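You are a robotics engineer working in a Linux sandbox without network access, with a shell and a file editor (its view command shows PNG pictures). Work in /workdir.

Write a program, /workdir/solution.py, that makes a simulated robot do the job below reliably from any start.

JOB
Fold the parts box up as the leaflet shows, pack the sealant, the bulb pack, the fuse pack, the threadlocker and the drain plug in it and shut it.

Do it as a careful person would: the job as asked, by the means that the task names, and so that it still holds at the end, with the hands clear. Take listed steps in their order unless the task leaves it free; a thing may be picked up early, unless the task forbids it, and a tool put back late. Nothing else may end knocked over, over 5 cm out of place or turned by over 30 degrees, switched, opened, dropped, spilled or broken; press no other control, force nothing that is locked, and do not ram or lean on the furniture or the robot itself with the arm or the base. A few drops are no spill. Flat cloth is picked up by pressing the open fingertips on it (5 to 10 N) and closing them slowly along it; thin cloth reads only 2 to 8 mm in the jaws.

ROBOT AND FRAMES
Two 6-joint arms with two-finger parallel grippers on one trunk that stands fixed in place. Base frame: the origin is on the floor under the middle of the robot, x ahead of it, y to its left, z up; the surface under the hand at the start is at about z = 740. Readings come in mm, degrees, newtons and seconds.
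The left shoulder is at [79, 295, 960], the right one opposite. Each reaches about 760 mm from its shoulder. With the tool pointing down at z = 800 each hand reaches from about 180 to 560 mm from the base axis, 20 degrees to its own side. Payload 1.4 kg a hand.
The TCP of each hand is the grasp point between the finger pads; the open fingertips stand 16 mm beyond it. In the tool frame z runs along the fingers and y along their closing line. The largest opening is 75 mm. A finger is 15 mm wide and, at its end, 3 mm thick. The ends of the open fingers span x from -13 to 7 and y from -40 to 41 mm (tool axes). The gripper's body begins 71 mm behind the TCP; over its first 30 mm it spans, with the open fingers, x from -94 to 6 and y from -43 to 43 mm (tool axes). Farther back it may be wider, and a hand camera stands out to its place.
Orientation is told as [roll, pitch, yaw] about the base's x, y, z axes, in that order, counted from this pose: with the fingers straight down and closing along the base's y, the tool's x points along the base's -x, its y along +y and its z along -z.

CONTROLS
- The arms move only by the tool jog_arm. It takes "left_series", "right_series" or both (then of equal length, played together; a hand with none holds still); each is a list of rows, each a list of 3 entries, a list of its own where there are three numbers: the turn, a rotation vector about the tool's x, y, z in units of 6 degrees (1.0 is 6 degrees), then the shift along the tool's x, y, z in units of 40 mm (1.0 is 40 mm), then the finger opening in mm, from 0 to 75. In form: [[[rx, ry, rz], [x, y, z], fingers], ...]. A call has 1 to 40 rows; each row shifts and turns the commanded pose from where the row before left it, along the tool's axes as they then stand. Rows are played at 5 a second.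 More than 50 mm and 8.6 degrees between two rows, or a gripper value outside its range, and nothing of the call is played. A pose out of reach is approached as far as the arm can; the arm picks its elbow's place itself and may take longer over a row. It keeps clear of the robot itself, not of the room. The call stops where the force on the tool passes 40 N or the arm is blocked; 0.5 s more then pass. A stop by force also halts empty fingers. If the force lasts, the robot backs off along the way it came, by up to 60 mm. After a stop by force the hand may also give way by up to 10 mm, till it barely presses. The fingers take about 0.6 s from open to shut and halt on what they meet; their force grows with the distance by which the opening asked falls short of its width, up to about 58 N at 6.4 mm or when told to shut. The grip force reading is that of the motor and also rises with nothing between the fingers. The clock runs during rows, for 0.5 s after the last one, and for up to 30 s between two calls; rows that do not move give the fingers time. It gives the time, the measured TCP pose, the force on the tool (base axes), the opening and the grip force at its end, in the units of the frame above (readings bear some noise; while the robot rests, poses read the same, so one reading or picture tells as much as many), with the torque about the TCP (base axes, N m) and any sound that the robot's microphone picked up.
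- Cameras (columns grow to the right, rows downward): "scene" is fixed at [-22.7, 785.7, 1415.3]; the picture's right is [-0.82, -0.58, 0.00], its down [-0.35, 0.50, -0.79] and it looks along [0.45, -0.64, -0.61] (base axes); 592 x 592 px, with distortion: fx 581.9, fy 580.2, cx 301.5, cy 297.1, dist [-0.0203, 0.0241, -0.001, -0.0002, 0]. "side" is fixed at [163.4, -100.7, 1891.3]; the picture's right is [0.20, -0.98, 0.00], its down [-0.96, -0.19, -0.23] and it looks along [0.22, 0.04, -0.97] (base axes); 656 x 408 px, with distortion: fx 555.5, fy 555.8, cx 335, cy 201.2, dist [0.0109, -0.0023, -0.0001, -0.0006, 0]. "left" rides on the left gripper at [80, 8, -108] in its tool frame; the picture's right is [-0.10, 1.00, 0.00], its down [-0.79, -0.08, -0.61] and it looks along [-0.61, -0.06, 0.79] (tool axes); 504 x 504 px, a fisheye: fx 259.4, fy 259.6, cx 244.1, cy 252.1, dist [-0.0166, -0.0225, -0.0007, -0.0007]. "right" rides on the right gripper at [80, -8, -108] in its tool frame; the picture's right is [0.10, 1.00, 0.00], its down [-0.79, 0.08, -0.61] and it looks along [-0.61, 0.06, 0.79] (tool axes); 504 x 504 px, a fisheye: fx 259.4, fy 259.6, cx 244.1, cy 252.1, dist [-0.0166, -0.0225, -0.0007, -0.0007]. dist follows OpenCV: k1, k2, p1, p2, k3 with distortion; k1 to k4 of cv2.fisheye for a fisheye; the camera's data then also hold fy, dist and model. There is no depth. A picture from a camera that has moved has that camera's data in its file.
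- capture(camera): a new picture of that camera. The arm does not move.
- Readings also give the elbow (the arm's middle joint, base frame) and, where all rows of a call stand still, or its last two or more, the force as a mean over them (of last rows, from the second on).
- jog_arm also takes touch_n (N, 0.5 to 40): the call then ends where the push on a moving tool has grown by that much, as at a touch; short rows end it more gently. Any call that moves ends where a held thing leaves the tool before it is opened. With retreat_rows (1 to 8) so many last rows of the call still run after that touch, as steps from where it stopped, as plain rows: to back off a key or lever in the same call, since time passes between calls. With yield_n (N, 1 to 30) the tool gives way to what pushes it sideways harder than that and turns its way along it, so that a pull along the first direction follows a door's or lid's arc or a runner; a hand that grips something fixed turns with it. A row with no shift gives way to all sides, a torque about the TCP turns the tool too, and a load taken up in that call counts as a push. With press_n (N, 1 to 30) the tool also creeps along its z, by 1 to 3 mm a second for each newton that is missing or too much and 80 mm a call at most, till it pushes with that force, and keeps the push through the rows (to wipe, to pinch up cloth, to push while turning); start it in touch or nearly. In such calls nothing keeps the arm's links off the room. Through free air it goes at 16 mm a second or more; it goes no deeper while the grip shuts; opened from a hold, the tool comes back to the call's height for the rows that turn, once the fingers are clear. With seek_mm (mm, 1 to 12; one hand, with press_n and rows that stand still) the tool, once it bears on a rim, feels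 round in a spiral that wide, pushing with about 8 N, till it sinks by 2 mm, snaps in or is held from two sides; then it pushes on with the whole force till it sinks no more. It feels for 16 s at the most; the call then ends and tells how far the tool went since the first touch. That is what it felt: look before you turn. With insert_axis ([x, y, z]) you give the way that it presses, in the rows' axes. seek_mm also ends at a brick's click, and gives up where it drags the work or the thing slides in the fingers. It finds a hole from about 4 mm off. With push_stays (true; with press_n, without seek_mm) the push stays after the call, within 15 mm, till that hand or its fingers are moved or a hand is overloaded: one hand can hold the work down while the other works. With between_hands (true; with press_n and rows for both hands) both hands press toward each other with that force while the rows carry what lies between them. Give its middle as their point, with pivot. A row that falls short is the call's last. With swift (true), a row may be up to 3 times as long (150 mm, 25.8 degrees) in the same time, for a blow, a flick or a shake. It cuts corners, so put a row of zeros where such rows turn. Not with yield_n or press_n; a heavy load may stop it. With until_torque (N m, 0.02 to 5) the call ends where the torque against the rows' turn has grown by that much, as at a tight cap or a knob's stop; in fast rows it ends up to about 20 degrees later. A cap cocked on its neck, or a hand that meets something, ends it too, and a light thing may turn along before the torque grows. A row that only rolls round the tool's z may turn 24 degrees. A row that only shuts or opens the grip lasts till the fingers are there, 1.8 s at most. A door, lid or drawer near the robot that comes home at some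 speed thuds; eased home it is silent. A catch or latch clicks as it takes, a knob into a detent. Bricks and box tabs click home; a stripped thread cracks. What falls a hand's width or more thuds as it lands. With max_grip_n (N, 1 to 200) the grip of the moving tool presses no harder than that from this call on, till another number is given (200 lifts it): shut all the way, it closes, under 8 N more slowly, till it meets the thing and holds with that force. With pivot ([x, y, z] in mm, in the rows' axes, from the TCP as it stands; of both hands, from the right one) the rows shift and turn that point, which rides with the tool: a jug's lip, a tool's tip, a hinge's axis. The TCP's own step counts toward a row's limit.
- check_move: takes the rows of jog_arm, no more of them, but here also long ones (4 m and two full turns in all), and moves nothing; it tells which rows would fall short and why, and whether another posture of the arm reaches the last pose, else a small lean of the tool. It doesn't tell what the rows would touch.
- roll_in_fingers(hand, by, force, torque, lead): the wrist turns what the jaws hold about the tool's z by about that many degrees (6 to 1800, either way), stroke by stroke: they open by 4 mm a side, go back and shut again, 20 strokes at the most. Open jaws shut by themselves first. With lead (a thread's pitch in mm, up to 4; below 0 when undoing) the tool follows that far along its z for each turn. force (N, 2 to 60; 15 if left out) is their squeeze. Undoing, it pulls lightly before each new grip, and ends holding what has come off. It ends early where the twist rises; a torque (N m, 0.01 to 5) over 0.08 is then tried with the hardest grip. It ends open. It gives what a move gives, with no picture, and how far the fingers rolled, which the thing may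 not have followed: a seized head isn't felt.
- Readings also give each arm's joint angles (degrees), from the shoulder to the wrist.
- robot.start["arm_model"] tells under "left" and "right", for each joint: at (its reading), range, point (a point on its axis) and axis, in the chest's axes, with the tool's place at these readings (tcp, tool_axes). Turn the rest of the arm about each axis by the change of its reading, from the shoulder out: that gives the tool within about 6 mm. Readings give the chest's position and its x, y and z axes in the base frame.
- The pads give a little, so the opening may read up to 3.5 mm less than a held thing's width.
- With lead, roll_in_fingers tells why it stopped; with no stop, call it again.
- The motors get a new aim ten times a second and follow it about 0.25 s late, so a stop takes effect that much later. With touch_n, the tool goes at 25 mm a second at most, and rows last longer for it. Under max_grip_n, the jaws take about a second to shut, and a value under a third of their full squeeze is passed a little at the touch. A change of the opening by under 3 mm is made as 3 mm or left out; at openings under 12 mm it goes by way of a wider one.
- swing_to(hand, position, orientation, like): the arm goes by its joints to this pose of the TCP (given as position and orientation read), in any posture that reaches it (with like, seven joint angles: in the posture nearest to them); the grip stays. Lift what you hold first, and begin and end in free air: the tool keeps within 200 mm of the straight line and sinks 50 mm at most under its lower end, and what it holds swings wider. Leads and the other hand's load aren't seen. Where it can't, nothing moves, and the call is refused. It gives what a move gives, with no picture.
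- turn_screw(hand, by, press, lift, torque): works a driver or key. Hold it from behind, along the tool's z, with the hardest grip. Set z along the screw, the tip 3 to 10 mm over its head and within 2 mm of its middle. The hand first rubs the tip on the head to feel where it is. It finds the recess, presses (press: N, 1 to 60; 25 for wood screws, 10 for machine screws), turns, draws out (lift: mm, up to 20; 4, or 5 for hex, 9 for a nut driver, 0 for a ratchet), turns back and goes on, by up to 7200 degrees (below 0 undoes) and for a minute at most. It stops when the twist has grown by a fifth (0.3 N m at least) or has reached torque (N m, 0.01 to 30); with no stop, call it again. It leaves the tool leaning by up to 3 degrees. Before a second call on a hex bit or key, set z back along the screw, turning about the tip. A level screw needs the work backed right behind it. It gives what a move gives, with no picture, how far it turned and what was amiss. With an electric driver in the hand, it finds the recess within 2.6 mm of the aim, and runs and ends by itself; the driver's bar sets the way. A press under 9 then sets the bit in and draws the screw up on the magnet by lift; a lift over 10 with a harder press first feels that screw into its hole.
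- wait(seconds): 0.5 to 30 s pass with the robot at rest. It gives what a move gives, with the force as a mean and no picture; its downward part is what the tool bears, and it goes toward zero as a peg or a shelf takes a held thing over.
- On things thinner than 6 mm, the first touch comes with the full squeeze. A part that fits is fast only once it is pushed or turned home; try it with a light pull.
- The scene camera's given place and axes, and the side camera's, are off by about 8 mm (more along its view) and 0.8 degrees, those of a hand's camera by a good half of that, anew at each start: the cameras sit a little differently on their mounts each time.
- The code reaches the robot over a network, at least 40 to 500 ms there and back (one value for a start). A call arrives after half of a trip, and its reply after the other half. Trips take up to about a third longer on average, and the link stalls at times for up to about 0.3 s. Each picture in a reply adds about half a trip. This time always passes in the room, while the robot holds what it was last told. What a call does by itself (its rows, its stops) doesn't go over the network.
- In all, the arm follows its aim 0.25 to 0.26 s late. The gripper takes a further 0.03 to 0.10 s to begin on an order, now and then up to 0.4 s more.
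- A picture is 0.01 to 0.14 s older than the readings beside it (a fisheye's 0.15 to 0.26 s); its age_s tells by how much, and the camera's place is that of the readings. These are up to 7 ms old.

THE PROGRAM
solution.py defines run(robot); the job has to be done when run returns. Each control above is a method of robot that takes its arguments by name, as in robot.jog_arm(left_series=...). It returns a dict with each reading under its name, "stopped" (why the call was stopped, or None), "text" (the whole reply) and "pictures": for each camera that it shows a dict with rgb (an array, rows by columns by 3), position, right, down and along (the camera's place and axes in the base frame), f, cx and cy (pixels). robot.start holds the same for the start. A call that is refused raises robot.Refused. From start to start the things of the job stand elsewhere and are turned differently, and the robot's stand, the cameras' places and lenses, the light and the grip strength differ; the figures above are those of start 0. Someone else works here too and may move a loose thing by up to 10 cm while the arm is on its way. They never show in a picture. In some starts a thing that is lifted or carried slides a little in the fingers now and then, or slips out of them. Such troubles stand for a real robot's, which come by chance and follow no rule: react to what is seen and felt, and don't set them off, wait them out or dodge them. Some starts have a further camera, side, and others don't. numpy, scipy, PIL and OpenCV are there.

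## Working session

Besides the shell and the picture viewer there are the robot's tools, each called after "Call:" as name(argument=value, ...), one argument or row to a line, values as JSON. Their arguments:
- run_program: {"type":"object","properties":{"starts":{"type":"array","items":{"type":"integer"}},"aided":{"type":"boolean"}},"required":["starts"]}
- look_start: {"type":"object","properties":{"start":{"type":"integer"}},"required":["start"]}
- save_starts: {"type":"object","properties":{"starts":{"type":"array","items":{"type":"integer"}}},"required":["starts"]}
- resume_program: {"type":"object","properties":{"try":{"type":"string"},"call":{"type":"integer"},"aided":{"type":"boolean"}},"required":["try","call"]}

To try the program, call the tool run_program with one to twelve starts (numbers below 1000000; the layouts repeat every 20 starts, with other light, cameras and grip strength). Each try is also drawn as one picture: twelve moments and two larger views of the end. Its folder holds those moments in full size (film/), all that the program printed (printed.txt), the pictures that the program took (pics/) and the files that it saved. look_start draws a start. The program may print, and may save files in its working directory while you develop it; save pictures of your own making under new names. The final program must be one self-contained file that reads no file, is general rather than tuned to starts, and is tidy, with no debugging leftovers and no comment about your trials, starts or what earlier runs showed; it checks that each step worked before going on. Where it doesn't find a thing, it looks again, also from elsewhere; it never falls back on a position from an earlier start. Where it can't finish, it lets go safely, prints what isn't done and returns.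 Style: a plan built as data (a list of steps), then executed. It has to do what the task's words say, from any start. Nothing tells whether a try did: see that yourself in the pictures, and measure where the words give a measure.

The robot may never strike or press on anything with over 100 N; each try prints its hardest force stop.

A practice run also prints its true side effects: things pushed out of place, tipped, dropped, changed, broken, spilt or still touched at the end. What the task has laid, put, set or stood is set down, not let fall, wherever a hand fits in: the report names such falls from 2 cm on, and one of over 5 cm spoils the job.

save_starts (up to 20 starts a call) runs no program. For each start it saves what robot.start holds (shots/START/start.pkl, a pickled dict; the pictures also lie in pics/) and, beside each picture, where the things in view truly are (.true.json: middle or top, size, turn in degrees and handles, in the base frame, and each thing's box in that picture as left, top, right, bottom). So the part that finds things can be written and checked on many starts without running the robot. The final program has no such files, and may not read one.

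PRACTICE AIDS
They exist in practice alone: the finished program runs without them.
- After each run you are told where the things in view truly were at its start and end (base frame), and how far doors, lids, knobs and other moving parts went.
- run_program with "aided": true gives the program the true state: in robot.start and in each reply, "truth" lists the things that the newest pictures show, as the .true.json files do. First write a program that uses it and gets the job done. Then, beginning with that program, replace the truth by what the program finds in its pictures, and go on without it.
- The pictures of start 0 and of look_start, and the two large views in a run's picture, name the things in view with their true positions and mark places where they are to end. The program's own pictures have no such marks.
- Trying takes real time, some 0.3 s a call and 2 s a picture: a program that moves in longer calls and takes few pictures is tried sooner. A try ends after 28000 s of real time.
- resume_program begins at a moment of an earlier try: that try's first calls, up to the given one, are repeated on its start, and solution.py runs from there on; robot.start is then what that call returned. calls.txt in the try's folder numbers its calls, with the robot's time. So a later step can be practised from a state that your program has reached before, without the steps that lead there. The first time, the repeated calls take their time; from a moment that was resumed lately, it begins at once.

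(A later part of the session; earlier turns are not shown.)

```bash
cd /workdir/dev; python3 tr.py - 21 67 | grep -v "r \(2[0-9]\|1[0-9]\|2\|8\|9\) tip"; python3 - <<'E'
from lib import *
log=pickle.load(open('/workdir/runs/026_start0/log.pkl','rb'))
print(log[66][2]['text'][:900])
E
```

```text
23 r 5 tip [ 353.5 -227.4   -1.9] F [-0.6, 2.7, 23.1] w 72.6 0.0  
24 r 5 tip [ 353.9 -224.4   -1.7] F [-1.0, -0.7, 22.0] w 65.1 5.1  
30 r 5 tip [ 357.4 -224.9   -1.5] F [-0.9, 5.5, 23.2] w 72.1 0.0  
31 r 5 tip [ 357.4 -222.1   -1.7] F [0.1, -0.9, 22.0] w 62.9 7.0  
37 r 6 tip [ 504.6 -117.8   -4.1] F [0.4, 1.2, 21.5] w 68.6 0.0  
38 r 5 tip [ 501.  -115.9   -3.5] F [4.8, 2.7, 19.3] w 61.0 5.6  
39 r 7 tip [ 480.4 -117.7    6.1] F [1.6, 0.6, 15.5] w 25.7 0.0  
44 r 6 tip [ 505.3 -116.9   -3.7] F [-0.7, 2.0, 21.9] w 68.0 0.1  
45 r 5 tip [ 503.7 -114.8   -3.3] F [2.8, 0.5, 19.7] w 57.8 11.6  
46 r 7 tip [ 483.9 -118.5    6.7] F [2.3, 1.4, 15.1] w 28.6 0.0  
51 r 6 tip [ 507.7 -117.    -4. ] F [-6.9, -1.4, 22.9] w 68.3 0.1  
52 r 5 tip [ 505.1 -115.9   -3.6] F [2.7, 1.0, 20.0] w 58.3 7.5  
53 r 7 tip [ 493.9 -117.9   12.5] F [3.0, 1.4, 17.2] w 48.6 5.5  
58 r 6 tip [ 248.2 -116.8   -1.1] F [-3.0, -1.2, 24.6] w 68.6 0.0  
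59 r 5 tip [ 252.4 -116.7   -1.4] F [-5.9, -0.8, 20.6] w 58.3 9.3  
60 r 7 tip [ 269.2 -115.    11.3] F [-5.8, -1.3, 15.9] w 35.1 0.0  
65 r 6 tip [ 251.7 -117.    -1. ] F [-2.5, -1.2, 24.5] w 68.9 0.1  
66 r 5 tip [ 255.2 -117.5   -1.1] F [-5.9, -0.4, 21.0] w 57.0 6.0  
67 r 7 tip [ 252.9 -119.     6.8] F [1.3, 0.7, 0.5] w 52.7 0.0 stopped in row 4 (right hand): the force on the tool passed its limit at 40 N (the readings are from after the stop); the commanded pose is now the measured one 
clock: 146.0
left_position: [331.9, 326.2, 957.7]
left_orientation: [-0.2, -0.7, 3.7]
left_contact_force: [-0.5, -0.2, -1.8]
left_mean force: [-0.01, -0.64, -2.16]
left_moment: [0.0, -0.04, -0.03]
left_grip_width: 59.9
left_finger_force: 0.1
left_joint angles: [-5.4, 9.4, 0.0, 99.4, 70.5, 89.8, -1.7]
left_elbow: [123.1, 306.0, 1220.0]
right_position: [255.4, -115.6, 756.3]
right_orientation: [-0.9, 0.1, 92.7]
right_contact_force: [-5.9, -0.4, 21.0]
right_mean force: [-6.99, -0.9, 21.65]
right_moment: [0.02, -0.14, 0.02]
right_grip_width: 57.0
right_finger_force: 6.0
right_joint angles: [50.2, 27.3, 0.0, 128.3, 23.9, 90.7, -42.5]
right_elbow: [150.1, -192.1, 1194.9]
right joints allow a turn about the tool's z of: [70.0, -30.0]
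chest position: [-0.2, -0.0, 960.0]
chest axes: [[1.0, 0.0, 0.0003], [0.0, 1.0, -0.0001], [-0.0003, 0.0001, 1.0]]
```

```bash
cd /workdir/dev; python3 - <<'E'
from lib import *
log=pickle.load(open('/workdir/runs/026_start0/log.pkl','rb'))
for c in (60,67):
    T=log[c-1][1]['extra']['arms']['right']['sent'];print(c,joints_for(-1,T)[0],T[:3,3])
    for t,p,g in log[c][1]['right_series']:
        T=T@frame(turn(np.array(t)*6),np.array(p)*40);q,m=joints_for(-1,T);print(q,T[:3,3],round(gap_to_block(arm_balls(-1,q,57),*CHEST_PLATE)))
    print(log[c][2]['right_joint angles'],log[c][2]['clock']-log[c-1][2]['clock'])
print(log[67][2]['text'][:300])
E
```

```text
60 [ 49.6  30.8 129.4  16.8  90.  -43.4] [ 261.8 -110.   735.2]
[ 46.8  32.7 124.6  22.2  85.9 -46.7] [ 269.5 -106.3  736.8] 65
[ 44.2  35.4 119.3  26.8  83.  -50.2] [ 282.3 -102.3  737. ] 80
[ 41.8  38.7 113.6  31.5  80.3 -53.7] [295.5 -98.7 735.4] 96
[ 39.7  42.6 107.5  36.4  77.9 -57.3] [308.5 -95.7 731.9] 111
[ 37.7  46.9 101.   41.5  75.6 -61. ] [320.7 -93.3 726.7] 126
[ 35.9  51.7  94.1  46.9  73.5 -64.7] [331.6 -91.8 719.8] 139
[ 34.4  57.   86.8  52.7  71.5 -68.4] [340.5 -91.1 711.5] 132
[35.2, 53.5, 0.0, 87.7, 70.7, 67.8, -64.4] 2.299999999999983
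67 [ 49.3  31.  129.1  17.   90.  -43.7] [ 263.6 -110.1  735. ]
[ 46.5  33.  124.2  22.4  85.9 -47. ] [ 271.4 -106.4  736.6] 67
[ 44.   35.6 118.9  27.   83.  -50.5] [ 284.3 -102.4  736.7] 82
[ 41.6  39.  113.2  31.8  80.3 -54. ] [297.5 -98.8 735.1] 98
[ 39.4  42.8 107.   36.6  77.9 -57.6] [310.5 -95.8 731.7] 113
[ 37.5  47.2 100.5  41.8  75.6 -61.2] [322.7 -93.5 726.4] 128
[ 35.8  52.   93.6  47.2  73.5 -64.9] [333.5 -92.  719.5] 139
[ 34.2  57.3  86.2  53.   71.6 -68.6] [342.4 -91.3 711.2] 131
[44.6, 33.0, 0.0, 116.9, 39.7, 81.4, -48.3] 1.5
clock: 147.5
left_position: [332.1, 325.6, 957.4]
left_orientation: [-0.3, -0.7, 3.6]
left_contact_force: [0.7, -0.5, 0.9]
left_moment: [-0.02, -0.04, 0.0]
left_grip_width: 59.9
left_finger_force: 0.0
left_joint angles: [-5.3, 9.4, 0.0, 99.4, 70.4, 89.7, -1.7]
left_elbow: [123.1, 306.0, 1220.0]
righ
```

```bash
cd /workdir; python3 - <<'E'
p=open('src/p6_fold.py').read()
p=p.replace("*(rolled(by, tight, force=press, command=0) for by in np.arange(6, angle + 1, 6)), step=12, rotation=6.5)","*(rolled(by, tight, force=press - 6, command=0) for by in np.arange(6, angle + 1, 6)), step=12, rotation=6.5)")
p=p.replace("rolled(angle, tight, force=press, command=wide)","rolled(angle, tight, force=press - 6, command=wide)")
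open('src/p6_fold.py','w').write(p)
p=open('solution.py').read()
p=p.replace("grip=8","grip=15")
open('solution.py','w').write(p)
E
cd dev; python3 dry.py 372,-40
```

```text
-- 372,-40
wall top 0.0 far side 0.0 near side 0.0 far wing 0.0 near wing 0.0 flap 0.0 time 226.29999999999993
```

Call:
run_program(
  starts=[0],
  aided=true,
)

```text
start 0: the program ran to its end; ended at 386 s after 176 calls; force stops 0; side effects: kit box is still touched; picture: runs/027_start0/film.png
truly, at the start (base frame, mm): parts box middle [379.0, 64.0, 741.0], turned 3.0 degrees; sealant middle [486.0, -311.0, 751.0], turned 105.0 degrees; parts box inside top [379.0, 66.0, 743.0], turned 3.0 degrees; bulb pack middle [421.0, -202.0, 751.0], turned 12.0 degrees; fuse pack middle [570.0, -217.0, 749.0], turned -45.0 degrees; threadlocker middle [595.0, 478.0, 750.0], turned -70.0 degrees; drain plug middle [497.0, 384.0, 751.0], turned 11.0 degrees; parts box back wall middle [373.0, 172.0, 741.0], turned to -0.0 degrees (shut 90.0, open 0.0); parts box lid middle [367.0, 275.0, 741.0], turned to 0.0 degrees (shut 90.0, open 0.0); parts box left lid wing middle [250.0, 272.0, 741.0], turned to 0.0 degrees (shut 90.0, open 0.0); parts box left back ear middle [245.0, 164.0, 741.0], turned to 0.0 degrees (shut 90.0, open 0.0); parts box lid flap middle [362.0, 373.0, 741.0], turned to 0.0 degrees (shut 90.0, open 0.0); parts box right lid wing middle [484.0, 285.0, 741.0], turned to 0.0 degrees (shut 90.0, open 0.0); parts box right back ear middle [501.0, 179.0, 741.0], turned to 0.0 degrees (shut 90.0, open 0.0); parts box left side middle [251.0, 57.0, 741.0], turned to 0.0 degrees (shut 90.0, open 0.0); parts box right side middle [507.0, 71.0, 741.0],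 turned to 0.0 degrees (shut 90.0, open 0.0)
truly, at the end (base frame, mm): parts box middle [383.0, -51.0, 741.0], turned -1.0 degrees; sealant middle [486.0, -311.0, 751.0], turned 105.0 degrees; parts box inside top [383.0, -49.0, 743.0], turned -1.0 degrees; bulb pack middle [341.0, -451.0, 751.0], turned 12.0 degrees; fuse pack middle [570.0, -217.0, 749.0], turned -45.0 degrees; threadlocker middle [595.0, 478.0, 750.0], turned -70.0 degrees; drain plug middle [497.0, 384.0, 751.0], turned 11.0 degrees; parts box back wall middle [385.0, 58.0, 741.0], turned to 0.0 degrees (shut 90.0, open 0.0); parts box inner wall middle [380.0, -166.0, 819.0], turned to 19.2 degrees (shut 90.0, open 0.0); parts box wall top middle [380.0, -160.0, 790.0], turned to 1.5 degrees (shut 90.0, open 0.0); parts box front wall middle [381.0, -145.0, 765.0], turned to 59.9 degrees (shut 90.0, open 0.0); parts box left back ear middle [257.0, 60.0, 743.0], turned to 0.0 degrees (shut 90.0, open 0.0); parts box right back ear middle [513.0, 54.0, 744.0], turned to 0.0 degrees (shut 90.0, open 0.0); parts box left side middle [254.0, -48.0, 743.0], turned to 2.4 degrees (shut 90.0, open 0.0); parts box lid middle [387.0, 161.0, 741.0], turned to -0.0 degrees (shut 90.0, open 0.0); parts box right side middle [511.0, -53.0, 744.0], turned to 6.0 degrees (shut 90.0, open 0.0)
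truly, parts that move: parts box back wall turns from 90 (shut) to 0 (open) degrees: -0 at the start, -0.1 to -0 on the way, 0 at the end; parts box lid turns from 90 (shut) to 0 (open) degrees: 0 at the start, 0 to 0.1 on the way, -0 at the end; parts box left lid wing turns from 90 (shut) to 0 (open) degrees: 0 at the start, 0 to 44 on the way, 17.6 at the end; parts box left back ear turns from 90 (shut) to 0 (open) degrees: 0 at the start, 0 to 0 on the way, 0 at the end; parts box lid flap turns from 90 (shut) to 0 (open) degrees: 0 at the start, 0 to 0.1 on the way, 0.1 at the end; parts box right lid wing turns from 90 (shut) to 0 (open) degrees: 0 at the start, 0 to 0.2 on the way, 0.2 at the end; parts box right back ear turns from 90 (shut) to 0 (open) degrees: 0 at the start, 0 to 0 on the way, 0 at the end; parts box left side turns from 90 (shut) to 0 (open) degrees: 0 at the start, 0 to 2.4 on the way, 2.4 at the end
#13 {} [375. -33.] 1
#15 {} [373. -49.] 0
#17 {} [373. -57.] 0
#19 {} [373. -57.] 0
wall top 45.6 #27 {'IW': 17} [373. -56.] 0
far side 31.6 #34 {'FS': 5, 'IW': 17} [373. -56.] 0
far side 1.1 #41 {'FS': 7, 'IW': 17} [369. -55.] -1
far side 34.0 #48 {'FS': 7, 'IW': 17} [368. -55.] -1
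near side 25.7 #55 {'IW': 17} [370. -54.] -1
near side 37.3 #62 {'IW': 17} [371. -53.] 0
near side 38.3 #69 {'NS': 2, 'IW': 17} [372. -53.] 0
far wing 21.1 #77 {'IW': 17, 'FS': 7} [372. -53.] 0
far wing 4.6 #84 {'IW': 17, 'FS': 7} [371. -52.] 0
far wing 22.7 #91 {'IW': 17, 'FS': 7} [371. -52.] 1
near wing 34.3 #98 {'NWi': 10, 'IW': 17, 'NS': 2} [371. -53.] 0
near wing 40.5 #105 {'NWi': 18, 'IW': 17, 'NS': 2} [382. -57.] -1
flap 28.9 #112 {'NWi': 18, 'IW': 17} [382. -55.] -1
flap 27.0 #119 {'NWi': 18, 'IW': 17} [382. -53.] -1
flap 30.8 #126 {'NWi': 18, 'IW': 17} [383. -50.] -1
  peek [-10.3 -64.2   8.4] [ 3.6 -1.   7. ] 56.4 #133 {'IW': 17, 'NS': 2} [383. -50.] -1
  peek [-10.3 -64.2   8.4] [ 3.6 -1.   7. ] 56.4 #135 {'IW': 17, 'NS': 2} [383. -50.] -1
#137 {'FS': 6, 'NS': 2} [382. -50.] -1
  peek [-15.3 -60.1  23.3] [-3.4 -0.5  1.4] 56.7 #141 {'IW': 17, 'NS': 2} [382. -50.] -1
#143 {'NS': 2, 'FS': 6} [382. -50.] -1
  peek [-16.4 -59.9  22.7] [-2.4 -0.7  0.5] 56.7 #147 {'IW': 17, 'NS': 2} [382. -50.] -1
#149 {'NS': 2, 'FS': 6} [382. -50.] -1
  peek [108.9 -46.6  34. ] [-8.4 -1.1  1. ] 47.0 #153 {'FS': 6, 'NS': 2} [382. -50.] -1
  peek [ 92.3 -43.3  25.7] [ 6.9  1.4 -1. ] 26.2 #155 {'FS': 6, 'NS': 2} [382. -50.] -1
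#157 {'FS': 6, 'NS': 2} [382. -51.] -1
  peek [-102.6  -50.    29.2] [-1.9 -1.1  2.5] 48.9 #161 {'NS': 2, 'FS': 6} [382. -51.] -1
  peek [-89.4 -41.9  27.7] [-5.1 -1.4  1.7] 25.1 #163 {'NS': 2, 'FS': 6} [382. -51.] -1
#165 {'NS': 2, 'FS': 6} [382. -51.] -1
  peek [  -2.5 -149.7   17.7] [ 2.8 -2.5 -1.2] 49.1 #170 {'IW': 18, 'FW': 2, 'NS': 2} [382. -51.] -1
  peek [   0.3 -112.4   85.6] [ 1.1 -5.7 -0.8] 49.1 #172 {'IW': 37, 'WT': 11, 'FW': 35, 'NS': 2, 'FS': 6} [382. -51.] -1
  peek [ -0.7 -22.2  66.5] [-4.2 -1.8  3.6] 48.9 #174 {'IW': 23, 'WT': 4, 'FW': 118, 'NS': 2, 'FS': 6} [382. -51.] -1
#176 {'IW': 19, 'WT': 2, 'FW': 60, 'NS': 2, 'FS': 6} [383. -51.] -1
```

```bash
cd /workdir; python3 - <<'E'
p=open('src/p6_fold.py').read()
p=p.replace("force=press - 6","force=press").replace("push = vec(0.3 * (out[0] < -0.5), 0, -1)","push = -Z - 0.25 * out").replace("press=22, grip=13","press=21, grip=12.5")
open('src/p6_fold.py','w').write(p)
p=open('solution.py').read()
p=p.replace("grip=15,","").replace(">11: return",">11: return\n        raise Trouble('flat')")
open('solution.py','w').write(p)
E
cd dev; python3 dry.py 372,-40
```

```text
-- 372,-40
wall top 0.0 far side 0.0 near side 0.0 far wing 0.0 near wing 0.0 flap 0.0 time 227.89999999999995
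```

Call:
run_program(
  starts=[0],
  aided=true,
)

```text
start 0: the program ran to its end; ended at 260 s after 113 calls; force stops 0; side effects: kit box is still touched; picture: runs/028_start0/film.png
truly, at the start (base frame, mm): parts box middle [379.0, 64.0, 741.0], turned 3.0 degrees; sealant middle [486.0, -311.0, 751.0], turned 105.0 degrees; parts box inside top [379.0, 66.0, 743.0], turned 3.0 degrees; bulb pack middle [421.0, -202.0, 751.0], turned 12.0 degrees; fuse pack middle [570.0, -217.0, 749.0], turned -45.0 degrees; threadlocker middle [595.0, 478.0, 750.0], turned -70.0 degrees; drain plug middle [497.0, 384.0, 751.0], turned 11.0 degrees; parts box back wall middle [373.0, 172.0, 741.0], turned to -0.0 degrees (shut 90.0, open 0.0); parts box lid middle [367.0, 275.0, 741.0], turned to 0.0 degrees (shut 90.0, open 0.0); parts box left lid wing middle [250.0, 272.0, 741.0], turned to 0.0 degrees (shut 90.0, open 0.0); parts box left back ear middle [245.0, 164.0, 741.0], turned to 0.0 degrees (shut 90.0, open 0.0); parts box lid flap middle [362.0, 373.0, 741.0], turned to 0.0 degrees (shut 90.0, open 0.0); parts box right lid wing middle [484.0, 285.0, 741.0], turned to 0.0 degrees (shut 90.0, open 0.0); parts box right back ear middle [501.0, 179.0, 741.0], turned to 0.0 degrees (shut 90.0, open 0.0); parts box left side middle [251.0, 57.0, 741.0], turned to 0.0 degrees (shut 90.0, open 0.0); parts box right side middle [507.0, 71.0, 741.0], turned to 0.0 degrees (shut 90.0, open 0.0)
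truly, at the end (base frame, mm): parts box middle [380.0, -60.0, 741.0], turned 2.0 degrees; sealant middle [490.0, -300.0, 751.0], turned 107.0 degrees; parts box inside top [380.0, -59.0, 743.0], turned 2.0 degrees; bulb pack middle [341.0, -450.0, 751.0], turned 12.0 degrees; fuse pack middle [570.0, -217.0, 749.0], turned -45.0 degrees; threadlocker middle [595.0, 478.0, 750.0], turned -70.0 degrees; drain plug middle [497.0, 384.0, 751.0], turned 11.0 degrees; parts box back wall middle [376.0, 48.0, 742.0], turned to 0.1 degrees (shut 90.0, open 0.0); parts box right back ear middle [481.0, 51.0, 768.0], turned to -0.6 degrees (shut 90.0, open 0.0); parts box left back ear middle [266.0, 43.0, 767.0], turned to -6.4 degrees (shut 90.0, open 0.0); parts box inner wall middle [385.0, -222.0, 761.0], turned to 13.9 degrees (shut 90.0, open 0.0); parts box right side middle [485.0, -57.0, 768.0], turned to 82.3 degrees (shut 90.0, open 0.0); parts box left side middle [273.0, -64.0, 768.0], turned to 79.6 degrees (shut 90.0, open 0.0); parts box wall top middle [384.0, -198.0, 744.0], turned to 22.9 degrees (shut 90.0, open 0.0); parts box front wall middle [383.0, -169.0, 742.0], turned to 0.7 degrees (shut 90.0, open 0.0); parts box lid middle [372.0, 151.0, 742.0], turned to -0.1 degrees (shut 90.0, open 0.0)
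truly, parts that move: parts box back wall turns from 90 (shut) to 0 (open) degrees: -0 at the start, -0.1 to 2.3 on the way, 0.1 at the end; parts box lid turns from 90 (shut) to 0 (open) degrees: 0 at the start, -0.1 to 0.1 on the way, -0.1 at the end; parts box left lid wing turns from 90 (shut) to 0 (open) degrees: 0 at the start, 0 to 41.6 on the way, 17.7 at the end; parts box left back ear turns from 90 (shut) to 0 (open) degrees: 0 at the start, -19.7 to 0 on the way, -6.4 at the end; parts box lid flap turns from 90 (shut) to 0 (open) degrees: 0 at the start, 0 to 44.8 on the way, 18.7 at the end; parts box right lid wing turns from 90 (shut) to 0 (open) degrees: 0 at the start, 0 to 41 on the way, 16.9 at the end; parts box right back ear turns from 90 (shut) to 0 (open) degrees: 0 at the start, -9.8 to 0 on the way, -0.6 at the end; parts box left side turns from 90 (shut) to 0 (open) degrees: 0 at the start, 0 to 143.8 on the way, 79.6 at the end
#13 {} [375. -31.] 1
#15 {} [374. -47.] 0
#17 {} [373. -56.] 1
#19 {} [373. -56.] 1
wall top 50.5 #27 {'IW': 12, 'WT': 4} [374. -54.] 0
far side 36.2 #34 {'FS': 15, 'WT': 4, 'IW': 12} [373. -53.] 0
near side 32.4 #41 {'NS': 14, 'WT': 4, 'IW': 12} [375. -53.] 0
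far wing 41.3 #49 {'FWi': 17, 'IW': 12, 'FS': 15} [374. -53.] 1
near wing 40.5 #56 {'NWi': 18, 'FWi': 17, 'IW': 12, 'NS': 14, 'WT': 4} [376. -54.] 0
flap 44.3 #63 {'flap': 19, 'FWi': 17, 'NWi': 18, 'IW': 12, 'WT': 4} [376. -59.] 0
  peek [ 41.1 -51.6  24.5] [ 4.3 -0.8  7.8] 55.9 #70 {'FFE': -9, 'FS': 139, 'FBE': -9, 'WT': 4, 'IW': 12, 'NS': 14} [376. -59.] 0
  peek [ 41.1 -51.6  24.5] [ 4.3 -0.8  7.8] 55.9 #72 {'FFE': -10, 'FS': 139, 'FBE': -10, 'WT': 4, 'IW': 12, 'NS': 14} [376. -59.] 0
#74 {'FS': 83, 'NS': 14, 'WT': 4} [375. -59.] 0
  peek [-38.9 -52.8  30.4] [-6.4 -1.3  9.1] 55.9 #78 {'NFE': -11, 'NS': 140, 'NBE': -11, 'WT': 4, 'IW': 12, 'FS': 83} [375. -59.] 0
#80 {'NS': 74, 'FS': 83, 'WT': 4} [376. -59.] 0
  peek [-32.8 -53.5  32.3] [-7.2 -2.4 11.7] 55.6 #84 {'NFE': -20, 'NS': 144, 'NBE': -20, 'WT': 4, 'IW': 12, 'FS': 83} [376. -59.] 0
#86 {'NFE': -6, 'NS': 80, 'NBE': -6, 'FS': 83, 'WT': 4} [376. -59.] 0
  peek [122.6 -57.2  35.2] [-0.8 -1.8  0. ] 48.3 #90 {'FFE': 7, 'FS': 104, 'NBE': -6, 'NS': 80, 'WT': 5} [376. -59.] 0
  peek [109.2 -48.1  31.6] [ 0.9 -0.4  0.5] 25.9 #92 {'FFE': 7, 'FS': 107, 'NBE': -6, 'NS': 80, 'WT': 5} [376. -59.] 0
#94 {'NBE': -6, 'FS': 83, 'NS': 80, 'WT': 5} [375. -59.] 0
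  peek [-127.3  -69.1   16.2] [-3.2 -4.   3.7] 48.1 #98 {'NFE': 13, 'NS': 108, 'NBE': -6, 'FS': 83, 'FW': -3, 'WT': 5} [375. -59.] 0
  peek [-112.9  -56.    18.3] [-7.8 -3.5  2.3] 25.1 #100 {'NFE': 9, 'NS': 110, 'NBE': -6, 'FS': 83, 'FW': -2, 'WT': 5} [375. -59.] 0
#102 {'NFE': 2, 'NBE': -6, 'NS': 80, 'FS': 83, 'WT': 5} [380. -61.] 2
  peek [  -0.1 -149.5   18. ] [ 1.1 -1.2  0.1] 49.4 #107 {'IW': 13, 'WT': 7, 'FW': 1, 'NBE': -6, 'NFE': 2, 'FS': 83} [380. -61.] 2
  peek [  -0.6 -117.5   73.9] [ 1.4 -3.3 -3.7] 49.7 #109 {'BW': 2, 'IW': 34, 'WT': 50, 'FW': 2, 'NBE': -6, 'FFE': 1, 'NFE': 2, 'FS': 82} [380. -61.] 2
  peek [ -5.4 -25.9  56.5] [-3.4 -1.7  1.3] 49.4 #111 {'NBE': -6, 'NS': 80, 'FS': 82, 'WT': 23, 'NFE': 2, 'IW': 14} [380. -61.] 2
#113 {'NBE': -6, 'IW': 14, 'FS': 82, 'NS': 80, 'WT': 23} [380. -60.] 2
```

```bash
cd /workdir; python3 - <<'E'
p=open('src/p6_fold.py').read()
a=p.index("    def fold_ear(");b=p.index("    def on_inner_wall")
p=p[:a]+'''    def fold_ear(self, arm, side, end, peak, dwell=0, pitch=0):
        """Grips an ear of a standing side and turns it in about its crease, as far as `peak`."""
        s, e = {"far": 1, "near": -1}[side], {"back": 1, "front": -1}[end]
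        wall = PANELS[side + " side"]
        lean = about(wall.hinge, fold_axis(side + " side"), min(self.box.angles[side + " side"], 86) - 90)
        hinge = vec(101.5 * s, 78.2 * e, 30)
        grip = hand_pose(hinge + Y * e * (39 + 5 * s), -90 * s * e, pitch)

        def turned(angle, opening, height=0):
            return self.way(shifted(lean @ about(hinge, Z, s * e * angle) @ grip, Z * height), opening)

        rest = self.box.angles[f"{side} {end} ear"]
        first = next((angle for angle in np.arange(rest, rest + 40, 4)
                      if joints_for(arm.side, turned(angle, 0).pose)[1] > 3), rest)
        wide = 30 + 1.5 * (first - rest)
        self.bench.travel(arm, turned(first, wide, 60))
        self.bench.move(arm, turned(first, wide), step=15)
        self.bench.move(arm, turned(first, 0), still=4, max_grip_n=25)
        self.peek(arm)
        self.bench.move(arm, *(turned(angle, 0) for angle in np.linspace(first, peak, 20)[1:]), step=10, rotation=8, still=1)
        self.peek(arm)
        if dwell:
            self.bench.hands.robot.wait(seconds=dwell)
        self.bench.move(arm, *(turned(angle, 0) for angle in np.linspace(peak, 84, 8)[1:]), step=10, rotation=8.2)
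        self.bench.move(arm, turned(84, 26), still=1, max_grip_n=200)
        self.bench.move(arm, turned(84, 26, 60), step=20)

'''+p[b:]
open('src/p6_fold.py','w').write(p)
E
cd dev; cat > f1.py <<'E'
from feas import *
PL=[(x,y) for y in (-60,-20) for x in (365,385)]
H=lambda f,h:f.front if h=='R' else f.back
for end in ('front','back'):
  for s in ('far','near'): search(f'ear {end} {s}',lambda f,h,p:f.fold_ear(H(f,h),s,end,145,0,p),['RL',(0,12)],PL,3,FS=82,NS=82)
E
python3 f1.py
```

```text
== ear front far
(365, -60) 30 ('R', 12) J19 cJ19 bx46 tb95 | 19 ('R', 0) J14 cJ14 bx46 tb93 | -242 ('L', 0) J-117 pl85 bx29 cJ-17 tb83 q[45, 78, 14, 93, 84, 51]
(385, -60) 21 ('R', 12) J15 cJ15 bx46 tb95 | 9 ('R', 0) J8 cJ8 bx46 tb93 | -271 ('L', 0) J-131 pl85 bx31 cJ-16 tb82 q[44, 79, 14, 93, 84, 50]
(365, -20) 28 ('R', 12) J18 cJ18 bx46 tb95 | 12 ('R', 0) J10 cJ10 bx46 tb93 | -189 ('L', 0) J-91 pl86 bx32 cJ-15 tb86 q[42, 78, 14, 94, 85, 48]
(385, -20) 18 ('R', 12) J13 cJ13 bx46 tb95 | -2 ('R', 0) J3 cJ3 bx46 tb93 q[24, 64, 39, 85, 87, 18] | -219 ('L', 0) J-105 pl85 bx30 cJ-15 tb84 q[41, 78, 14, 94, 85, 47]
== ear front near
(365, -60) 7 ('R', 0) J7 pl40 cJ7 bx46 tb96 cpl40 | -9 ('R', 12) J5 pl7 cJ5 bx46 tb96 cpl7 q[34, 7, 146, 25, 106, 113] | -13 ('L', 12) J-2 arm88 pl7 cJ-2 bx46 tb95 cpl7 q[64, 50, 77, 56, 108, 120]
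(385, -60) 2 ('R', 0) J5 pl54 cJ5 bx46 tb95 cpl54 q[23, 6, 150, 17, 93, 113] | -0 ('R', 12) J4 pl21 cJ4 bx46 tb96 cpl21 q[32, 10, 143, 25, 105, 114] | -8 ('L', 12) J0 arm77 pl21 cJ0 bx46 tb95 cpl21 q[62, 52, 73, 57, 108, 118]
(365, -20) 6 ('R', 0) J7 pl40 cJ7 bx46 tb97 cpl40 | 5 ('L', 0) J7 arm91 pl40 cJ7 bx46 tb95 cpl40 | -9 ('L', 12) J0 pl7 cJ0 bx46 tb95 cpl7 q[62, 42, 91, 49, 108, 118]
(385, -20) 6 ('L', 0) J7 arm81 pl54 cJ7 bx46 tb95 cpl54 | 2 ('R', 0) J5 pl54 cJ5 bx46 tb96 cpl54 q[31, 11, 143, 19, 94, 113] | 2 ('R', 12) J5 pl21 cJ5 bx46 tb96 cpl21 q[39, 15, 136, 28, 106, 113]
== ear back far
(365, -60) -15 ('L', 12) J-3 cJ-3 bx46 tb95 q[37, 76, 25, 85, 97, 92] | -52 ('L', 0) J-22 cJ-15 pl94 bx46 tb93 q[33, 76, 14, 97, 86, 27] | -92 ('R', 0) J-42 pl87 bx42 cJ-15 tb91 q[36, 77, 14, 96, 85, 42]
(385, -60) -64 ('L', 12) J-28 cJ-15 bx44 tb95 pl89 q[36, 82, 14, 91, 97, 90] | -85 ('L', 0) J-39 pl88 bx43 cJ-15 tb91 q[32, 77, 14, 96, 86, 25] | -124 ('R', 0) J-58 pl87 bx39 cJ-15 tb89 q[35, 77, 14, 96, 85, 41]
(365, -20) 23 ('L', 12) J15 cJ15 bx46 tb95 | -1 ('L', 0) J3 cJ3 bx46 tb93 q[29, 63, 39, 85, 86, 23] | -139 ('R', 0) J-65 pl86 bx37 cJ-15 tb88 q[39, 77, 14, 95, 85, 45]
(385, -20) 6 ('L', 12) J7 cJ7 bx46 tb95 | -47 ('L', 0) J-20 cJ-15 bx46 tb93 q[28, 76, 14, 97, 86, 22] | -169 ('R', 0) J-81 pl86 bx34 cJ-15 tb87 q[38, 78, 14, 95, 85, 44]
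== ear back near
(365, -60) 20 ('R', 0) J14 pl40 cJ14 bx46 tb95 cpl40 | 6 ('L', 0) J7 pl40 cJ7 bx46 tb98 cpl40 | -9 ('R', 12) J7 pl7 cJ7 bx46 tb95 cpl7
(385, -60) 25 ('R', 0) J17 pl54 cJ17 bx46 tb95 cpl54 | 5 ('R', 12) J10 pl21 cJ10 bx46 tb95 cpl21 | 4 ('L', 12) J6 pl21 cJ6 bx46 tb97 cpl21
(365, -20) 12 ('R', 0) J10 pl40 cJ10 bx46 tb95 cpl40 | -0 ('L', 0) J4 pl40 cJ4 bx46 tb97 cpl40 q[40, 14, 139, 21, 95, 114] | -9 ('R', 12) J3 pl7 cJ3 bx46 tb95 cpl7 q[59, 35, 103, 43, 108, 115]
(385, -20) 17 ('R', 0) J12 pl54 cJ12 bx46 tb95 cpl54 | 5 ('L', 0) J7 pl54 cJ7 bx46 tb97 cpl54 | 5 ('L', 12) J7 pl21 cJ7 bx46 tb97 cpl21
```

```bash
cd /workdir; cp solution.py dev/full1.py; cat > solution.py <<'E'
import sys; sys.path.insert(0,'/workdir/dev')
from proto import *
def run(robot,pose=None):
    tap,b,f=resume(robot,'028',85);R,L=f.front,f.back
    try:
        f.fold_ear(R,'far','front',140,0,15);f.see('f',FFE=76)
        f.fold_ear(R,'near','front',140,5);f.see('f',NFE=76)
        f.raise_front();f.see('f',FW=46,WT=22,IW=22)
        f.roll_front();f.see('f','scene')
    except Trouble as e: print('TROUBLE',e)
    finally: tap.save()
E
cd dev; python3 dry.py
```

```text
-- 
  tight right fold_ear 593 {'arm': (-12, '')}
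  tight right fold_ear 597 {'arm': (2, '')}
  tight right fold_ear 593 {'arm': (5, '')}
  tight right fold_ear 597 {'arm': (5, '')}
  tight right roll_front 646 {'box': (-1, '')}
  tight right roll_front 648 {'box': (-11, '')}
  tight right roll_front 650 {'box': (-15, '')}
  tight right roll_front 652 {'box': (-4, '')}
  tight right roll_front 654 {'box': (-4, '')}
time 76.4
```

```bash
cd /workdir; sed -i "s/^        f.fold_ear(R,'far'/        f.raise_hand(L,40);f.hold(L,0,118,above=40)\n&/" solution.py; cd dev; python3 dry.py | grep -v roll_front
```

```text
-- 
time 83.6
```

Call:
resume_program(
  try="028_start0",
  call=85,
  aided=true,
)

```text
start 0: the program ran to its end; ended at 305 s after 49 calls; force stops 0; side effects: kit box inner is still touched; kit box back is still touched; picture: runs/029_start0/film.png
truly, at the start (base frame, mm): parts box middle [379.0, 64.0, 741.0], turned 3.0 degrees; sealant middle [486.0, -311.0, 751.0], turned 105.0 degrees; parts box inside top [379.0, 66.0, 743.0], turned 3.0 degrees; bulb pack middle [421.0, -202.0, 751.0], turned 12.0 degrees; fuse pack middle [570.0, -217.0, 749.0], turned -45.0 degrees; threadlocker middle [595.0, 478.0, 750.0], turned -70.0 degrees; drain plug middle [497.0, 384.0, 751.0], turned 11.0 degrees; parts box back wall middle [373.0, 172.0, 741.0], turned to -0.0 degrees (shut 90.0, open 0.0); parts box lid middle [367.0, 275.0, 741.0], turned to 0.0 degrees (shut 90.0, open 0.0); parts box left lid wing middle [250.0, 272.0, 741.0], turned to 0.0 degrees (shut 90.0, open 0.0); parts box left back ear middle [245.0, 164.0, 741.0], turned to 0.0 degrees (shut 90.0, open 0.0); parts box lid flap middle [362.0, 373.0, 741.0], turned to 0.0 degrees (shut 90.0, open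 0.0); parts box right lid wing middle [484.0, 285.0, 741.0], turned to 0.0 degrees (shut 90.0, open 0.0); parts box right back ear middle [501.0, 179.0, 741.0], turned to 0.0 degrees (shut 90.0, open 0.0); parts box left side middle [251.0, 57.0, 741.0], turned to 0.0 degrees (shut 90.0, open 0.0); parts box right side middle [507.0, 71.0, 741.0], turned to 0.0 degrees (shut 90.0, open 0.0)
truly, at the end (base frame, mm): parts box middle [376.0, -59.0, 741.0], turned 0.0 degrees; sealant middle [489.0, -299.0, 751.0], turned 107.0 degrees; parts box inside top [376.0, -58.0, 743.0], turned 0.0 degrees; bulb pack middle [341.0, -450.0, 751.0], turned 12.0 degrees; fuse pack middle [570.0, -217.0, 749.0], turned -45.0 degrees; threadlocker middle [595.0, 478.0, 750.0], turned -70.0 degrees; drain plug middle [497.0, 384.0, 751.0], turned 11.0 degrees; parts box back wall middle [376.0, 49.0, 741.0], turned to -0.0 degrees (shut 90.0, open 0.0); parts box inner wall middle [376.0, -135.0, 821.0], turned to 15.1 degrees (shut 90.0, open 0.0); parts box wall top middle [376.0, -151.0, 797.0], turned to 31.9 degrees (shut 90.0, open 0.0); parts box lid middle [375.0, 152.0, 741.0], turned to 0.0 degrees (shut 90.0, open 0.0); parts box front wall middle [376.0, -147.0, 768.0], turned to 77.7 degrees (shut 90.0, open 0.0); parts box right back ear middle [488.0, 48.0, 766.0], turned to -0.6 degrees (shut 90.0, open 0.0); parts box left back ear middle [260.0, 48.0, 764.0], turned to -4.7 degrees (shut 90.0, open 0.0); parts box right front ear middle [461.0, -136.0, 777.0], turned to 92.4 degrees (shut 90.0, open 0.0); parts box left front ear middle [288.0, -137.0, 778.0], turned to 91.7 degrees (shut 90.0, open 0.0)
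truly, parts that move: parts box back wall turns from 90 (shut) to 0 (open) degrees: -0 at the start, -0.1 to 2 on the way, -0 at the end; parts box lid turns from 90 (shut) to 0 (open) degrees: 0 at the start, 0 to 0.1 on the way, 0 at the end; parts box left lid wing turns from 90 (shut) to 0 (open) degrees: 0 at the start, 0 to 41.6 on the way, 17.7 at the end; parts box left back ear turns from 90 (shut) to 0 (open) degrees: 0 at the start, -19.7 to 0 on the way, -4.7 at the end; parts box lid flap turns from 90 (shut) to 0 (open) degrees: 0 at the start, 0 to 44.8 on the way, 18.7 at the end; parts box right lid wing turns from 90 (shut) to 0 (open) degrees: 0 at the start, 0 to 41 on the way, 16.9 at the end; parts box right back ear turns from 90 (shut) to 0 (open) degrees: 0 at the start, -9.8 to 0 on the way, -0.6 at the end; parts box left side turns from 90 (shut) to 0 (open) degrees: 0 at the start, 0 to 143.8 on the way, 79.2 at the end
  peek [ 105.5 -125.2   27.5] [3.1 0.2 2.4] 2.4 #93 {'NBE': -6, 'WT': 4, 'IW': 12, 'FS': 84} [376. -59.] 0
  peek [ 74.6 -43.   31.7] [-5.8 -2.5 -0.6] 2.4 #95 {'FFE': 139, 'FS': 83, 'NBE': -6, 'WT': 4, 'NWi': 18} [376. -59.] 0
#99 {'FFE': 73, 'NBE': -6, 'FS': 83, 'WT': 4, 'IW': 12} [376. -59.] 0
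  peek [-107.7 -114.5   28.3] [-0.8 -1.3  1.7] 2.4 #103 {'NFE': 1, 'NBE': -6, 'NS': 79, 'WT': 4, 'IW': 12} [376. -59.] 0
  peek [-84.5 -52.7  33.8] [-0.2 -1.5  1.5] 2.4 #105 {'NFE': 139, 'NS': 80, 'NBE': -6, 'WT': 4, 'NWi': 18} [376. -59.] 0
#110 {'NFE': 81, 'NBE': -6, 'NS': 79, 'NWi': 18, 'WT': 5} [376. -59.] 0
  peek [  -1.6 -150.9   18. ] [ 3.3 -2.8 -0.8] 50.5 #115 {'IW': 13, 'WT': 6, 'FFE': 73, 'NBE': -6, 'NFE': 81} [376. -59.] 0
  peek [   0.6 -114.7   83.1] [ 2.2 -4.9  0.3] 50.5 #117 {'BW': 2, 'IW': 28, 'WT': 18, 'FW': 31, 'FFE': 73, 'NFE': 81, 'NBE': -6} [376. -59.] 0
  peek [ -0.3 -29.8  71.4] [ 0.3 -3.8  7.1] 50.2 #119 {'IW': 31, 'WT': 39, 'FW': 96, 'FFE': 116, 'NFE': 119, 'NBE': -6} [376. -59.] 0
#121 {'IW': 15, 'WT': 17, 'NBE': -6, 'FW': 49, 'FFE': 75, 'NFE': 81} [376. -59.] 0
  peek [ -4.1 -71.6  46.3] [-2.  -6.9  7.7] 47.2 #125 {'WT': 37, 'FW': 103, 'IW': 24, 'NFE': 139, 'FFE': 148, 'NBE': -6} [376. -59.] 0
  peek [ -1.8 -56.9  43.4] [-3.2 -4.   8.9] 36.2 #127 {'WT': 47, 'IW': 28, 'FW': 108, 'FFE': 154, 'NFE': 154, 'NBE': -6} [376. -59.] 0
  peek [ -0.8 -54.5  42.1] [-4.7 -1.8  9.2] 20.5 #129 {'WT': 61, 'IW': 26, 'FW': 113, 'FFE': 158, 'NFE': 158, 'NBE': -6} [376. -59.] 0
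  peek [  0.9 -51.6  46.9] [-1.8  0.2 11.1] 0.0 #131 {'WT': 48, 'IW': 15, 'FW': 118, 'FFE': 157, 'NFE': 156, 'NBE': -5} [376. -59.] 0
#134 {'IW': 15, 'WT': 32, 'FW': 78, 'NBE': -5, 'FFE': 92, 'NFE': 92} [376. -59.] 0
```

```bash
cd /workdir; python3 - <<'E'
p=open('src/p6_fold.py').read()
p=p.replace("shapes = [(10, 20, 32, 45), (25, 25, 28, 45), (45, 32, 24, 42), (65, 40, 22, 38), (85, 52, 22, 34), (90, 72, 28, 30), (90, 95, 36, 25)]","shapes = [(10, 22, 32, 45), (25, 32, 30, 45), (42, 44, 28, 42), (60, 56, 28, 38), (74, 70, 28, 34), (76, 82, 28, 30)]")
p=p.replace("*ways[3:], step=8, still=1)\n        self.peek(arm)\n        self.bench.move(arm, tip((0, -60, 80), 25), tip((0, -110, 95), 25), tip((0, -150, 110), 25), step=14)",
"*ways[3:], step=8, still=8)\n        self.peek(arm)\n        self.bench.move(arm, tip((0, -90, 80), 30), tip((0, -125, 82), 30), tip((0, -175, 85), 30), step=14)")
a=p.index("        def prongs(");b=p.index("    def peek")
p=p[:a]+'''        def prongs(point, roll, opening=None, force=(0, 0), command=None):
            opening = opening or (point[1] + 84) / cos_sin(roll)[0]
            at = fingertip(1, opening)
            return self.way(hand_pose(point, 0, 0, roll, at), opening if command is None else command, (0, *force), at)

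        angles = self.box.angles
        touch = self.on_inner_wall(angles["front wall"], angles["wall top"] + angles["inner wall"], 36)
        self.bench.travel(arm, prongs(touch + vec(0, -45, 25), 50, 50))
        self.bench.move(arm, prongs(touch + vec(0, -14, -3), 50, 50), step=15)
        ways = [prongs(touch, 50, 50), prongs(self.on_inner_wall(62, 52, 36), 50, 50, (2, -0.5)),
                prongs(self.on_inner_wall(75, 68, 36), 48, 48, (3, -2))]
        for curl, along, roll, force in ((76, 36, 34, (3.5, -3)), (90, 36, 23, (3, -4)), (105, 35, 11, (2.5, -4.5)), (120, 34, 0, (1.5, -5)),
                                         (135, 33, 0, (1, -4.5)), (150, 32, 0, (0.5, -3.5)), (165, 31, 0, (0, -2))):
            ways.append(prongs(self.on_inner_wall(88, curl, along), roll, force=force))
        for part in (ways[:3], ways[3:4], ways[4:6], ways[6:8], ways[8:]):
            self.bench.move(arm, *part, step=6, still=1)
            self.peek(arm)
        self.bench.move(arm, prongs((0, -73, 23), 0, 10, (0, 0), 0), still=6, max_grip_n=grip)
        self.peek(arm)
        self.bench.move(arm, prongs((0, -63, 23), 0, 30), prongs((0, -63, 100), 0, 30), step=15, max_grip_n=200)

'''+p[b:]
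p=p.replace("np.linspace(peak, 84, 8)[1:]","np.linspace(peak, 66, 7)[1:]").replace("turned(84, 26)","turned(66, 26)").replace("turned(84, 26, 60)","turned(66, 26, 60)").replace("np.linspace(first, peak, 20)","np.linspace(first, peak, 16)")
open('src/p6_fold.py','w').write(p)
p=open('solution.py').read()
p=p.replace("140,0,15","110,3,15").replace("140,5","110,3").replace("=76","=62").replace("FW=46,WT=22,IW=22","FW=44,WT=16,IW=16")
open('solution.py','w').write(p)
E
cd dev; python3 dry.py | grep -v "roll_front.*box"
```

```text
-- 
time 86.99999999999997
```

Call:
resume_program(
  try="028_start0",
  call=85,
  aided=true,
)

```text
start 0: the program ran to its end; ended at 310 s after 54 calls; force stops 0; side effects: kit box inner is still touched; kit box back is still touched; picture: runs/030_start0/film.png
truly, at the start (base frame, mm): parts box middle [379.0, 64.0, 741.0], turned 3.0 degrees; sealant middle [486.0, -311.0, 751.0], turned 105.0 degrees; parts box inside top [379.0, 66.0, 743.0], turned 3.0 degrees; bulb pack middle [421.0, -202.0, 751.0], turned 12.0 degrees; fuse pack middle [570.0, -217.0, 749.0], turned -45.0 degrees; threadlocker middle [595.0, 478.0, 750.0], turned -70.0 degrees; drain plug middle [497.0, 384.0, 751.0], turned 11.0 degrees; parts box back wall middle [373.0, 172.0, 741.0], turned to -0.0 degrees (shut 90.0, open 0.0); parts box lid middle [367.0, 275.0, 741.0], turned to 0.0 degrees (shut 90.0, open 0.0); parts box left lid wing middle [250.0, 272.0, 741.0], turned to 0.0 degrees (shut 90.0, open 0.0); parts box left back ear middle [245.0, 164.0, 741.0], turned to 0.0 degrees (shut 90.0, open 0.0); parts box lid flap middle [362.0, 373.0, 741.0], turned to 0.0 degrees (shut 90.0, open 0.0); parts box right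 lid wing middle [484.0, 285.0, 741.0], turned to 0.0 degrees (shut 90.0, open 0.0); parts box right back ear middle [501.0, 179.0, 741.0], turned to 0.0 degrees (shut 90.0, open 0.0); parts box left side middle [251.0, 57.0, 741.0], turned to 0.0 degrees (shut 90.0, open 0.0); parts box right side middle [507.0, 71.0, 741.0], turned to 0.0 degrees (shut 90.0, open 0.0)
truly, at the end (base frame, mm): parts box middle [376.0, -59.0, 742.0], turned 0.0 degrees; sealant middle [489.0, -299.0, 751.0], turned 107.0 degrees; parts box inside top [376.0, -58.0, 743.0], turned 0.0 degrees; bulb pack middle [341.0, -450.0, 751.0], turned 12.0 degrees; fuse pack middle [570.0, -217.0, 749.0], turned -45.0 degrees; threadlocker middle [595.0, 478.0, 750.0], turned -70.0 degrees; drain plug middle [497.0, 384.0, 751.0], turned 11.0 degrees; parts box back wall middle [376.0, 49.0, 741.0], turned to 0.3 degrees (shut 90.0, open 0.0); parts box inner wall middle [376.0, -133.0, 824.0], turned to 15.4 degrees (shut 90.0, open 0.0); parts box wall top middle [376.0, -147.0, 798.0], turned to 23.7 degrees (shut 90.0, open 0.0); parts box lid middle [375.0, 152.0, 741.0], turned to 0.0 degrees (shut 90.0, open 0.0); parts box front wall middle [376.0, -145.0, 769.0], turned to 81.8 degrees (shut 90.0, open 0.0); parts box right back ear middle [488.0, 48.0, 766.0], turned to -0.5 degrees (shut 90.0, open 0.0); parts box left back ear middle [260.0, 48.0, 764.0], turned to -4.5 degrees (shut 90.0, open 0.0); parts box right front ear middle [461.0, -138.0, 778.0], turned to 88.7 degrees (shut 90.0, open 0.0); parts box left front ear middle [288.0, -138.0, 779.0], turned to 88.2 degrees (shut 90.0, open 0.0)
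truly, parts that move: parts box back wall turns from 90 (shut) to 0 (open) degrees: -0 at the start, -0 to 2 on the way, 0.3 at the end; parts box lid turns from 90 (shut) to 0 (open) degrees: 0 at the start, 0 to 0 on the way, 0 at the end; parts box left lid wing turns from 90 (shut) to 0 (open) degrees: 0 at the start, 0 to 17.7 on the way, 17.7 at the end; parts box left back ear turns from 90 (shut) to 0 (open) degrees: 0 at the start, -6.4 to 0 on the way, -4.5 at the end; parts box lid flap turns from 90 (shut) to 0 (open) degrees: 0 at the start, 0 to 0 on the way, 0 at the end; parts box right lid wing turns from 90 (shut) to 0 (open) degrees: 0 at the start, 0 to 16.9 on the way, 16.8 at the end; parts box right back ear turns from 90 (shut) to 0 (open) degrees: 0 at the start, -0.7 to 0 on the way, -0.5 at the end; parts box left side turns from 90 (shut) to 0 (open) degrees: 0 at the start, 0 to 79.6 on the way, 79.1 at the end
  peek [ 105.3 -125.3   28.7] [-4.4 -0.6  1.6] 2.4 #93 {'NBE': -6, 'WT': 4, 'IW': 12, 'FS': 84} [376. -59.] 0
  peek [ 61.9 -62.1  34.5] [-4.9 -1.7 -0.2] 2.4 #95 {'FFE': 110, 'FS': 83, 'NBE': -6, 'WT': 4, 'IW': 12} [376. -59.] 0
#100 {'FFE': 62, 'NBE': -6, 'WT': 4, 'FS': 83, 'IW': 12} [376. -59.] 0
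  peek [-107.9 -115.6   26.5] [ 2.  -0.8  1.9] 2.4 #104 {'NBE': -6, 'NS': 79, 'WT': 4, 'IW': 12} [376. -59.] 0
  peek [-72.9 -66.9  34.7] [-2.7 -2.5  0.3] 2.4 #106 {'NFE': 108, 'NS': 79, 'NBE': -6, 'WT': 4, 'IW': 12} [376. -59.] 0
#111 {'NFE': 62, 'NBE': -6, 'NS': 79, 'WT': 4, 'NWi': 18} [376. -59.] 0
  peek [  -0.1 -151.5   17.8] [ 3.9 -2.7 -0.4] 50.5 #116 {'IW': 13, 'WT': 6, 'FFE': 62, 'NBE': -6, 'NFE': 62} [376. -59.] 0
  peek [   2.5 -114.5   85. ] [ 3.4 -5.7 -0.4] 50.5 #118 {'BW': 2, 'IW': 29, 'WT': 19, 'FW': 30, 'FFE': 64, 'NBE': -6, 'NFE': 63} [376. -59.] 0
  peek [ -0.8 -47.5  82.2] [-3.3 -3.2  4. ] 50.5 #120 {'IW': 20, 'WT': 13, 'FW': 92, 'FFE': 96, 'NFE': 97, 'NBE': -4} [376. -59.] 0
#122 {'IW': 15, 'WT': 8, 'FW': 46, 'NBE': -4, 'FFE': 69, 'NFE': 68} [376. -59.] 0
  peek [ -1.9 -81.7  60.2] [ 2.7 -4.   0.1] 47.2 #126 {'WT': 10, 'IW': 17, 'FW': 93, 'FFE': 98, 'NFE': 98, 'NBE': -4} [376. -59.] 0
  peek [ -2.  -70.9  54.8] [-0.2 -6.4  1.4] 47.0 #128 {'WT': 21, 'IW': 28, 'FW': 100, 'NFE': 119, 'FFE': 122, 'NBE': -4} [376. -59.] 0
  peek [ -1.5 -61.2  52.8] [-3.1 -3.4  5.7] 40.8 #130 {'WT': 32, 'IW': 32, 'FW': 107, 'NFE': 142, 'FFE': 146, 'NBE': -4} [376. -59.] 0
  peek [ -0.5 -56.5  49.6] [-4.2 -0.4 12.6] 32.1 #132 {'WT': 42, 'IW': 32, 'FW': 110, 'NFE': 153, 'FFE': 153, 'NBE': -4} [376. -59.] 0
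  peek [  0.1 -56.2  49. ] [ 1.2  4.1 12.2] 18.6 #134 {'WT': 45, 'IW': 30, 'FW': 110, 'FFE': 154, 'NFE': 154, 'NBE': -4} [376. -59.] 0
  peek [  1.1 -56.7  51.7] [ 1.   2.1 12.3] 0.0 #136 {'WT': 43, 'IW': 19, 'FW': 111, 'FFE': 148, 'NFE': 147, 'NBE': -4} [376. -59.] 0
#139 {'IW': 15, 'WT': 24, 'FW': 82, 'NBE': -4, 'FFE': 89, 'NFE': 88} [376. -59.] 0
```

```bash
cd /workdir/dev; python3 tr.py 030 112 139; python3 show.py 030 right 116 137 390
```

```text
112 r 20 tip [ 375.9 -248.6   58. ] F [-3.6, 2.2, 1.2] w 50.5 0.1  
113 r 2 tip [ 375.6 -248.6   27.8] F [0.9, 0.2, 1.9] w 50.5 0.0  
114 r 3 tip [ 375.  -249.    17.3] F [0.3, -1.5, 4.2] w 50.2 0.1  
115 r 8 tip [ 375.9 -210.5   17.8] F [3.9, -2.7, -0.4] w 50.5 0.0  
117 r 12 tip [ 378.5 -173.5   85. ] F [3.4, -5.7, -0.4] w 50.5 1.1  
119 r 19 tip [ 375.2 -106.5   82.2] F [-3.3, -3.2, 4.0] w 50.5 0.3  
121 r 9 tip [ 377.4 -212.8   97.9] F [-3.7, 0.4, 0.1] w 50.5 0.1  
123 r 7 tip [ 376.9 -257.1   84.8] F [-3.9, 2.2, 0.9] w 50.5 0.1  
124 r 3 tip [ 375.6 -224.5   54.7] F [1.9, -1.5, 1.0] w 50.5 0.0  
125 r 17 tip [ 374.1 -140.7   60.2] F [2.7, -4.0, 0.1] w 47.2 0.1  
127 r 5 tip [ 374.  -129.9   54.8] F [-0.2, -6.4, 1.4] w 47.0 0.0  
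129 r 7 tip [ 374.5 -120.2   52.8] F [-3.1, -3.4, 5.7] w 40.8 0.0  
131 r 6 tip [ 375.5 -115.5   49.6] F [-4.2, -0.4, 12.6] w 32.1 0.9  
133 r 4 tip [ 376.1 -115.2   49. ] F [1.2, 4.1, 12.2] w 18.6 4.7  
135 r 7 tip [ 377.1 -115.7   51.7] F [1.0, 2.1, 12.3] w 0.0 44.2  
137 r 7 tip [ 375.6 -140.4   99.1] F [-0.8, -0.5, -2.1] w 30.0 0.0  
```

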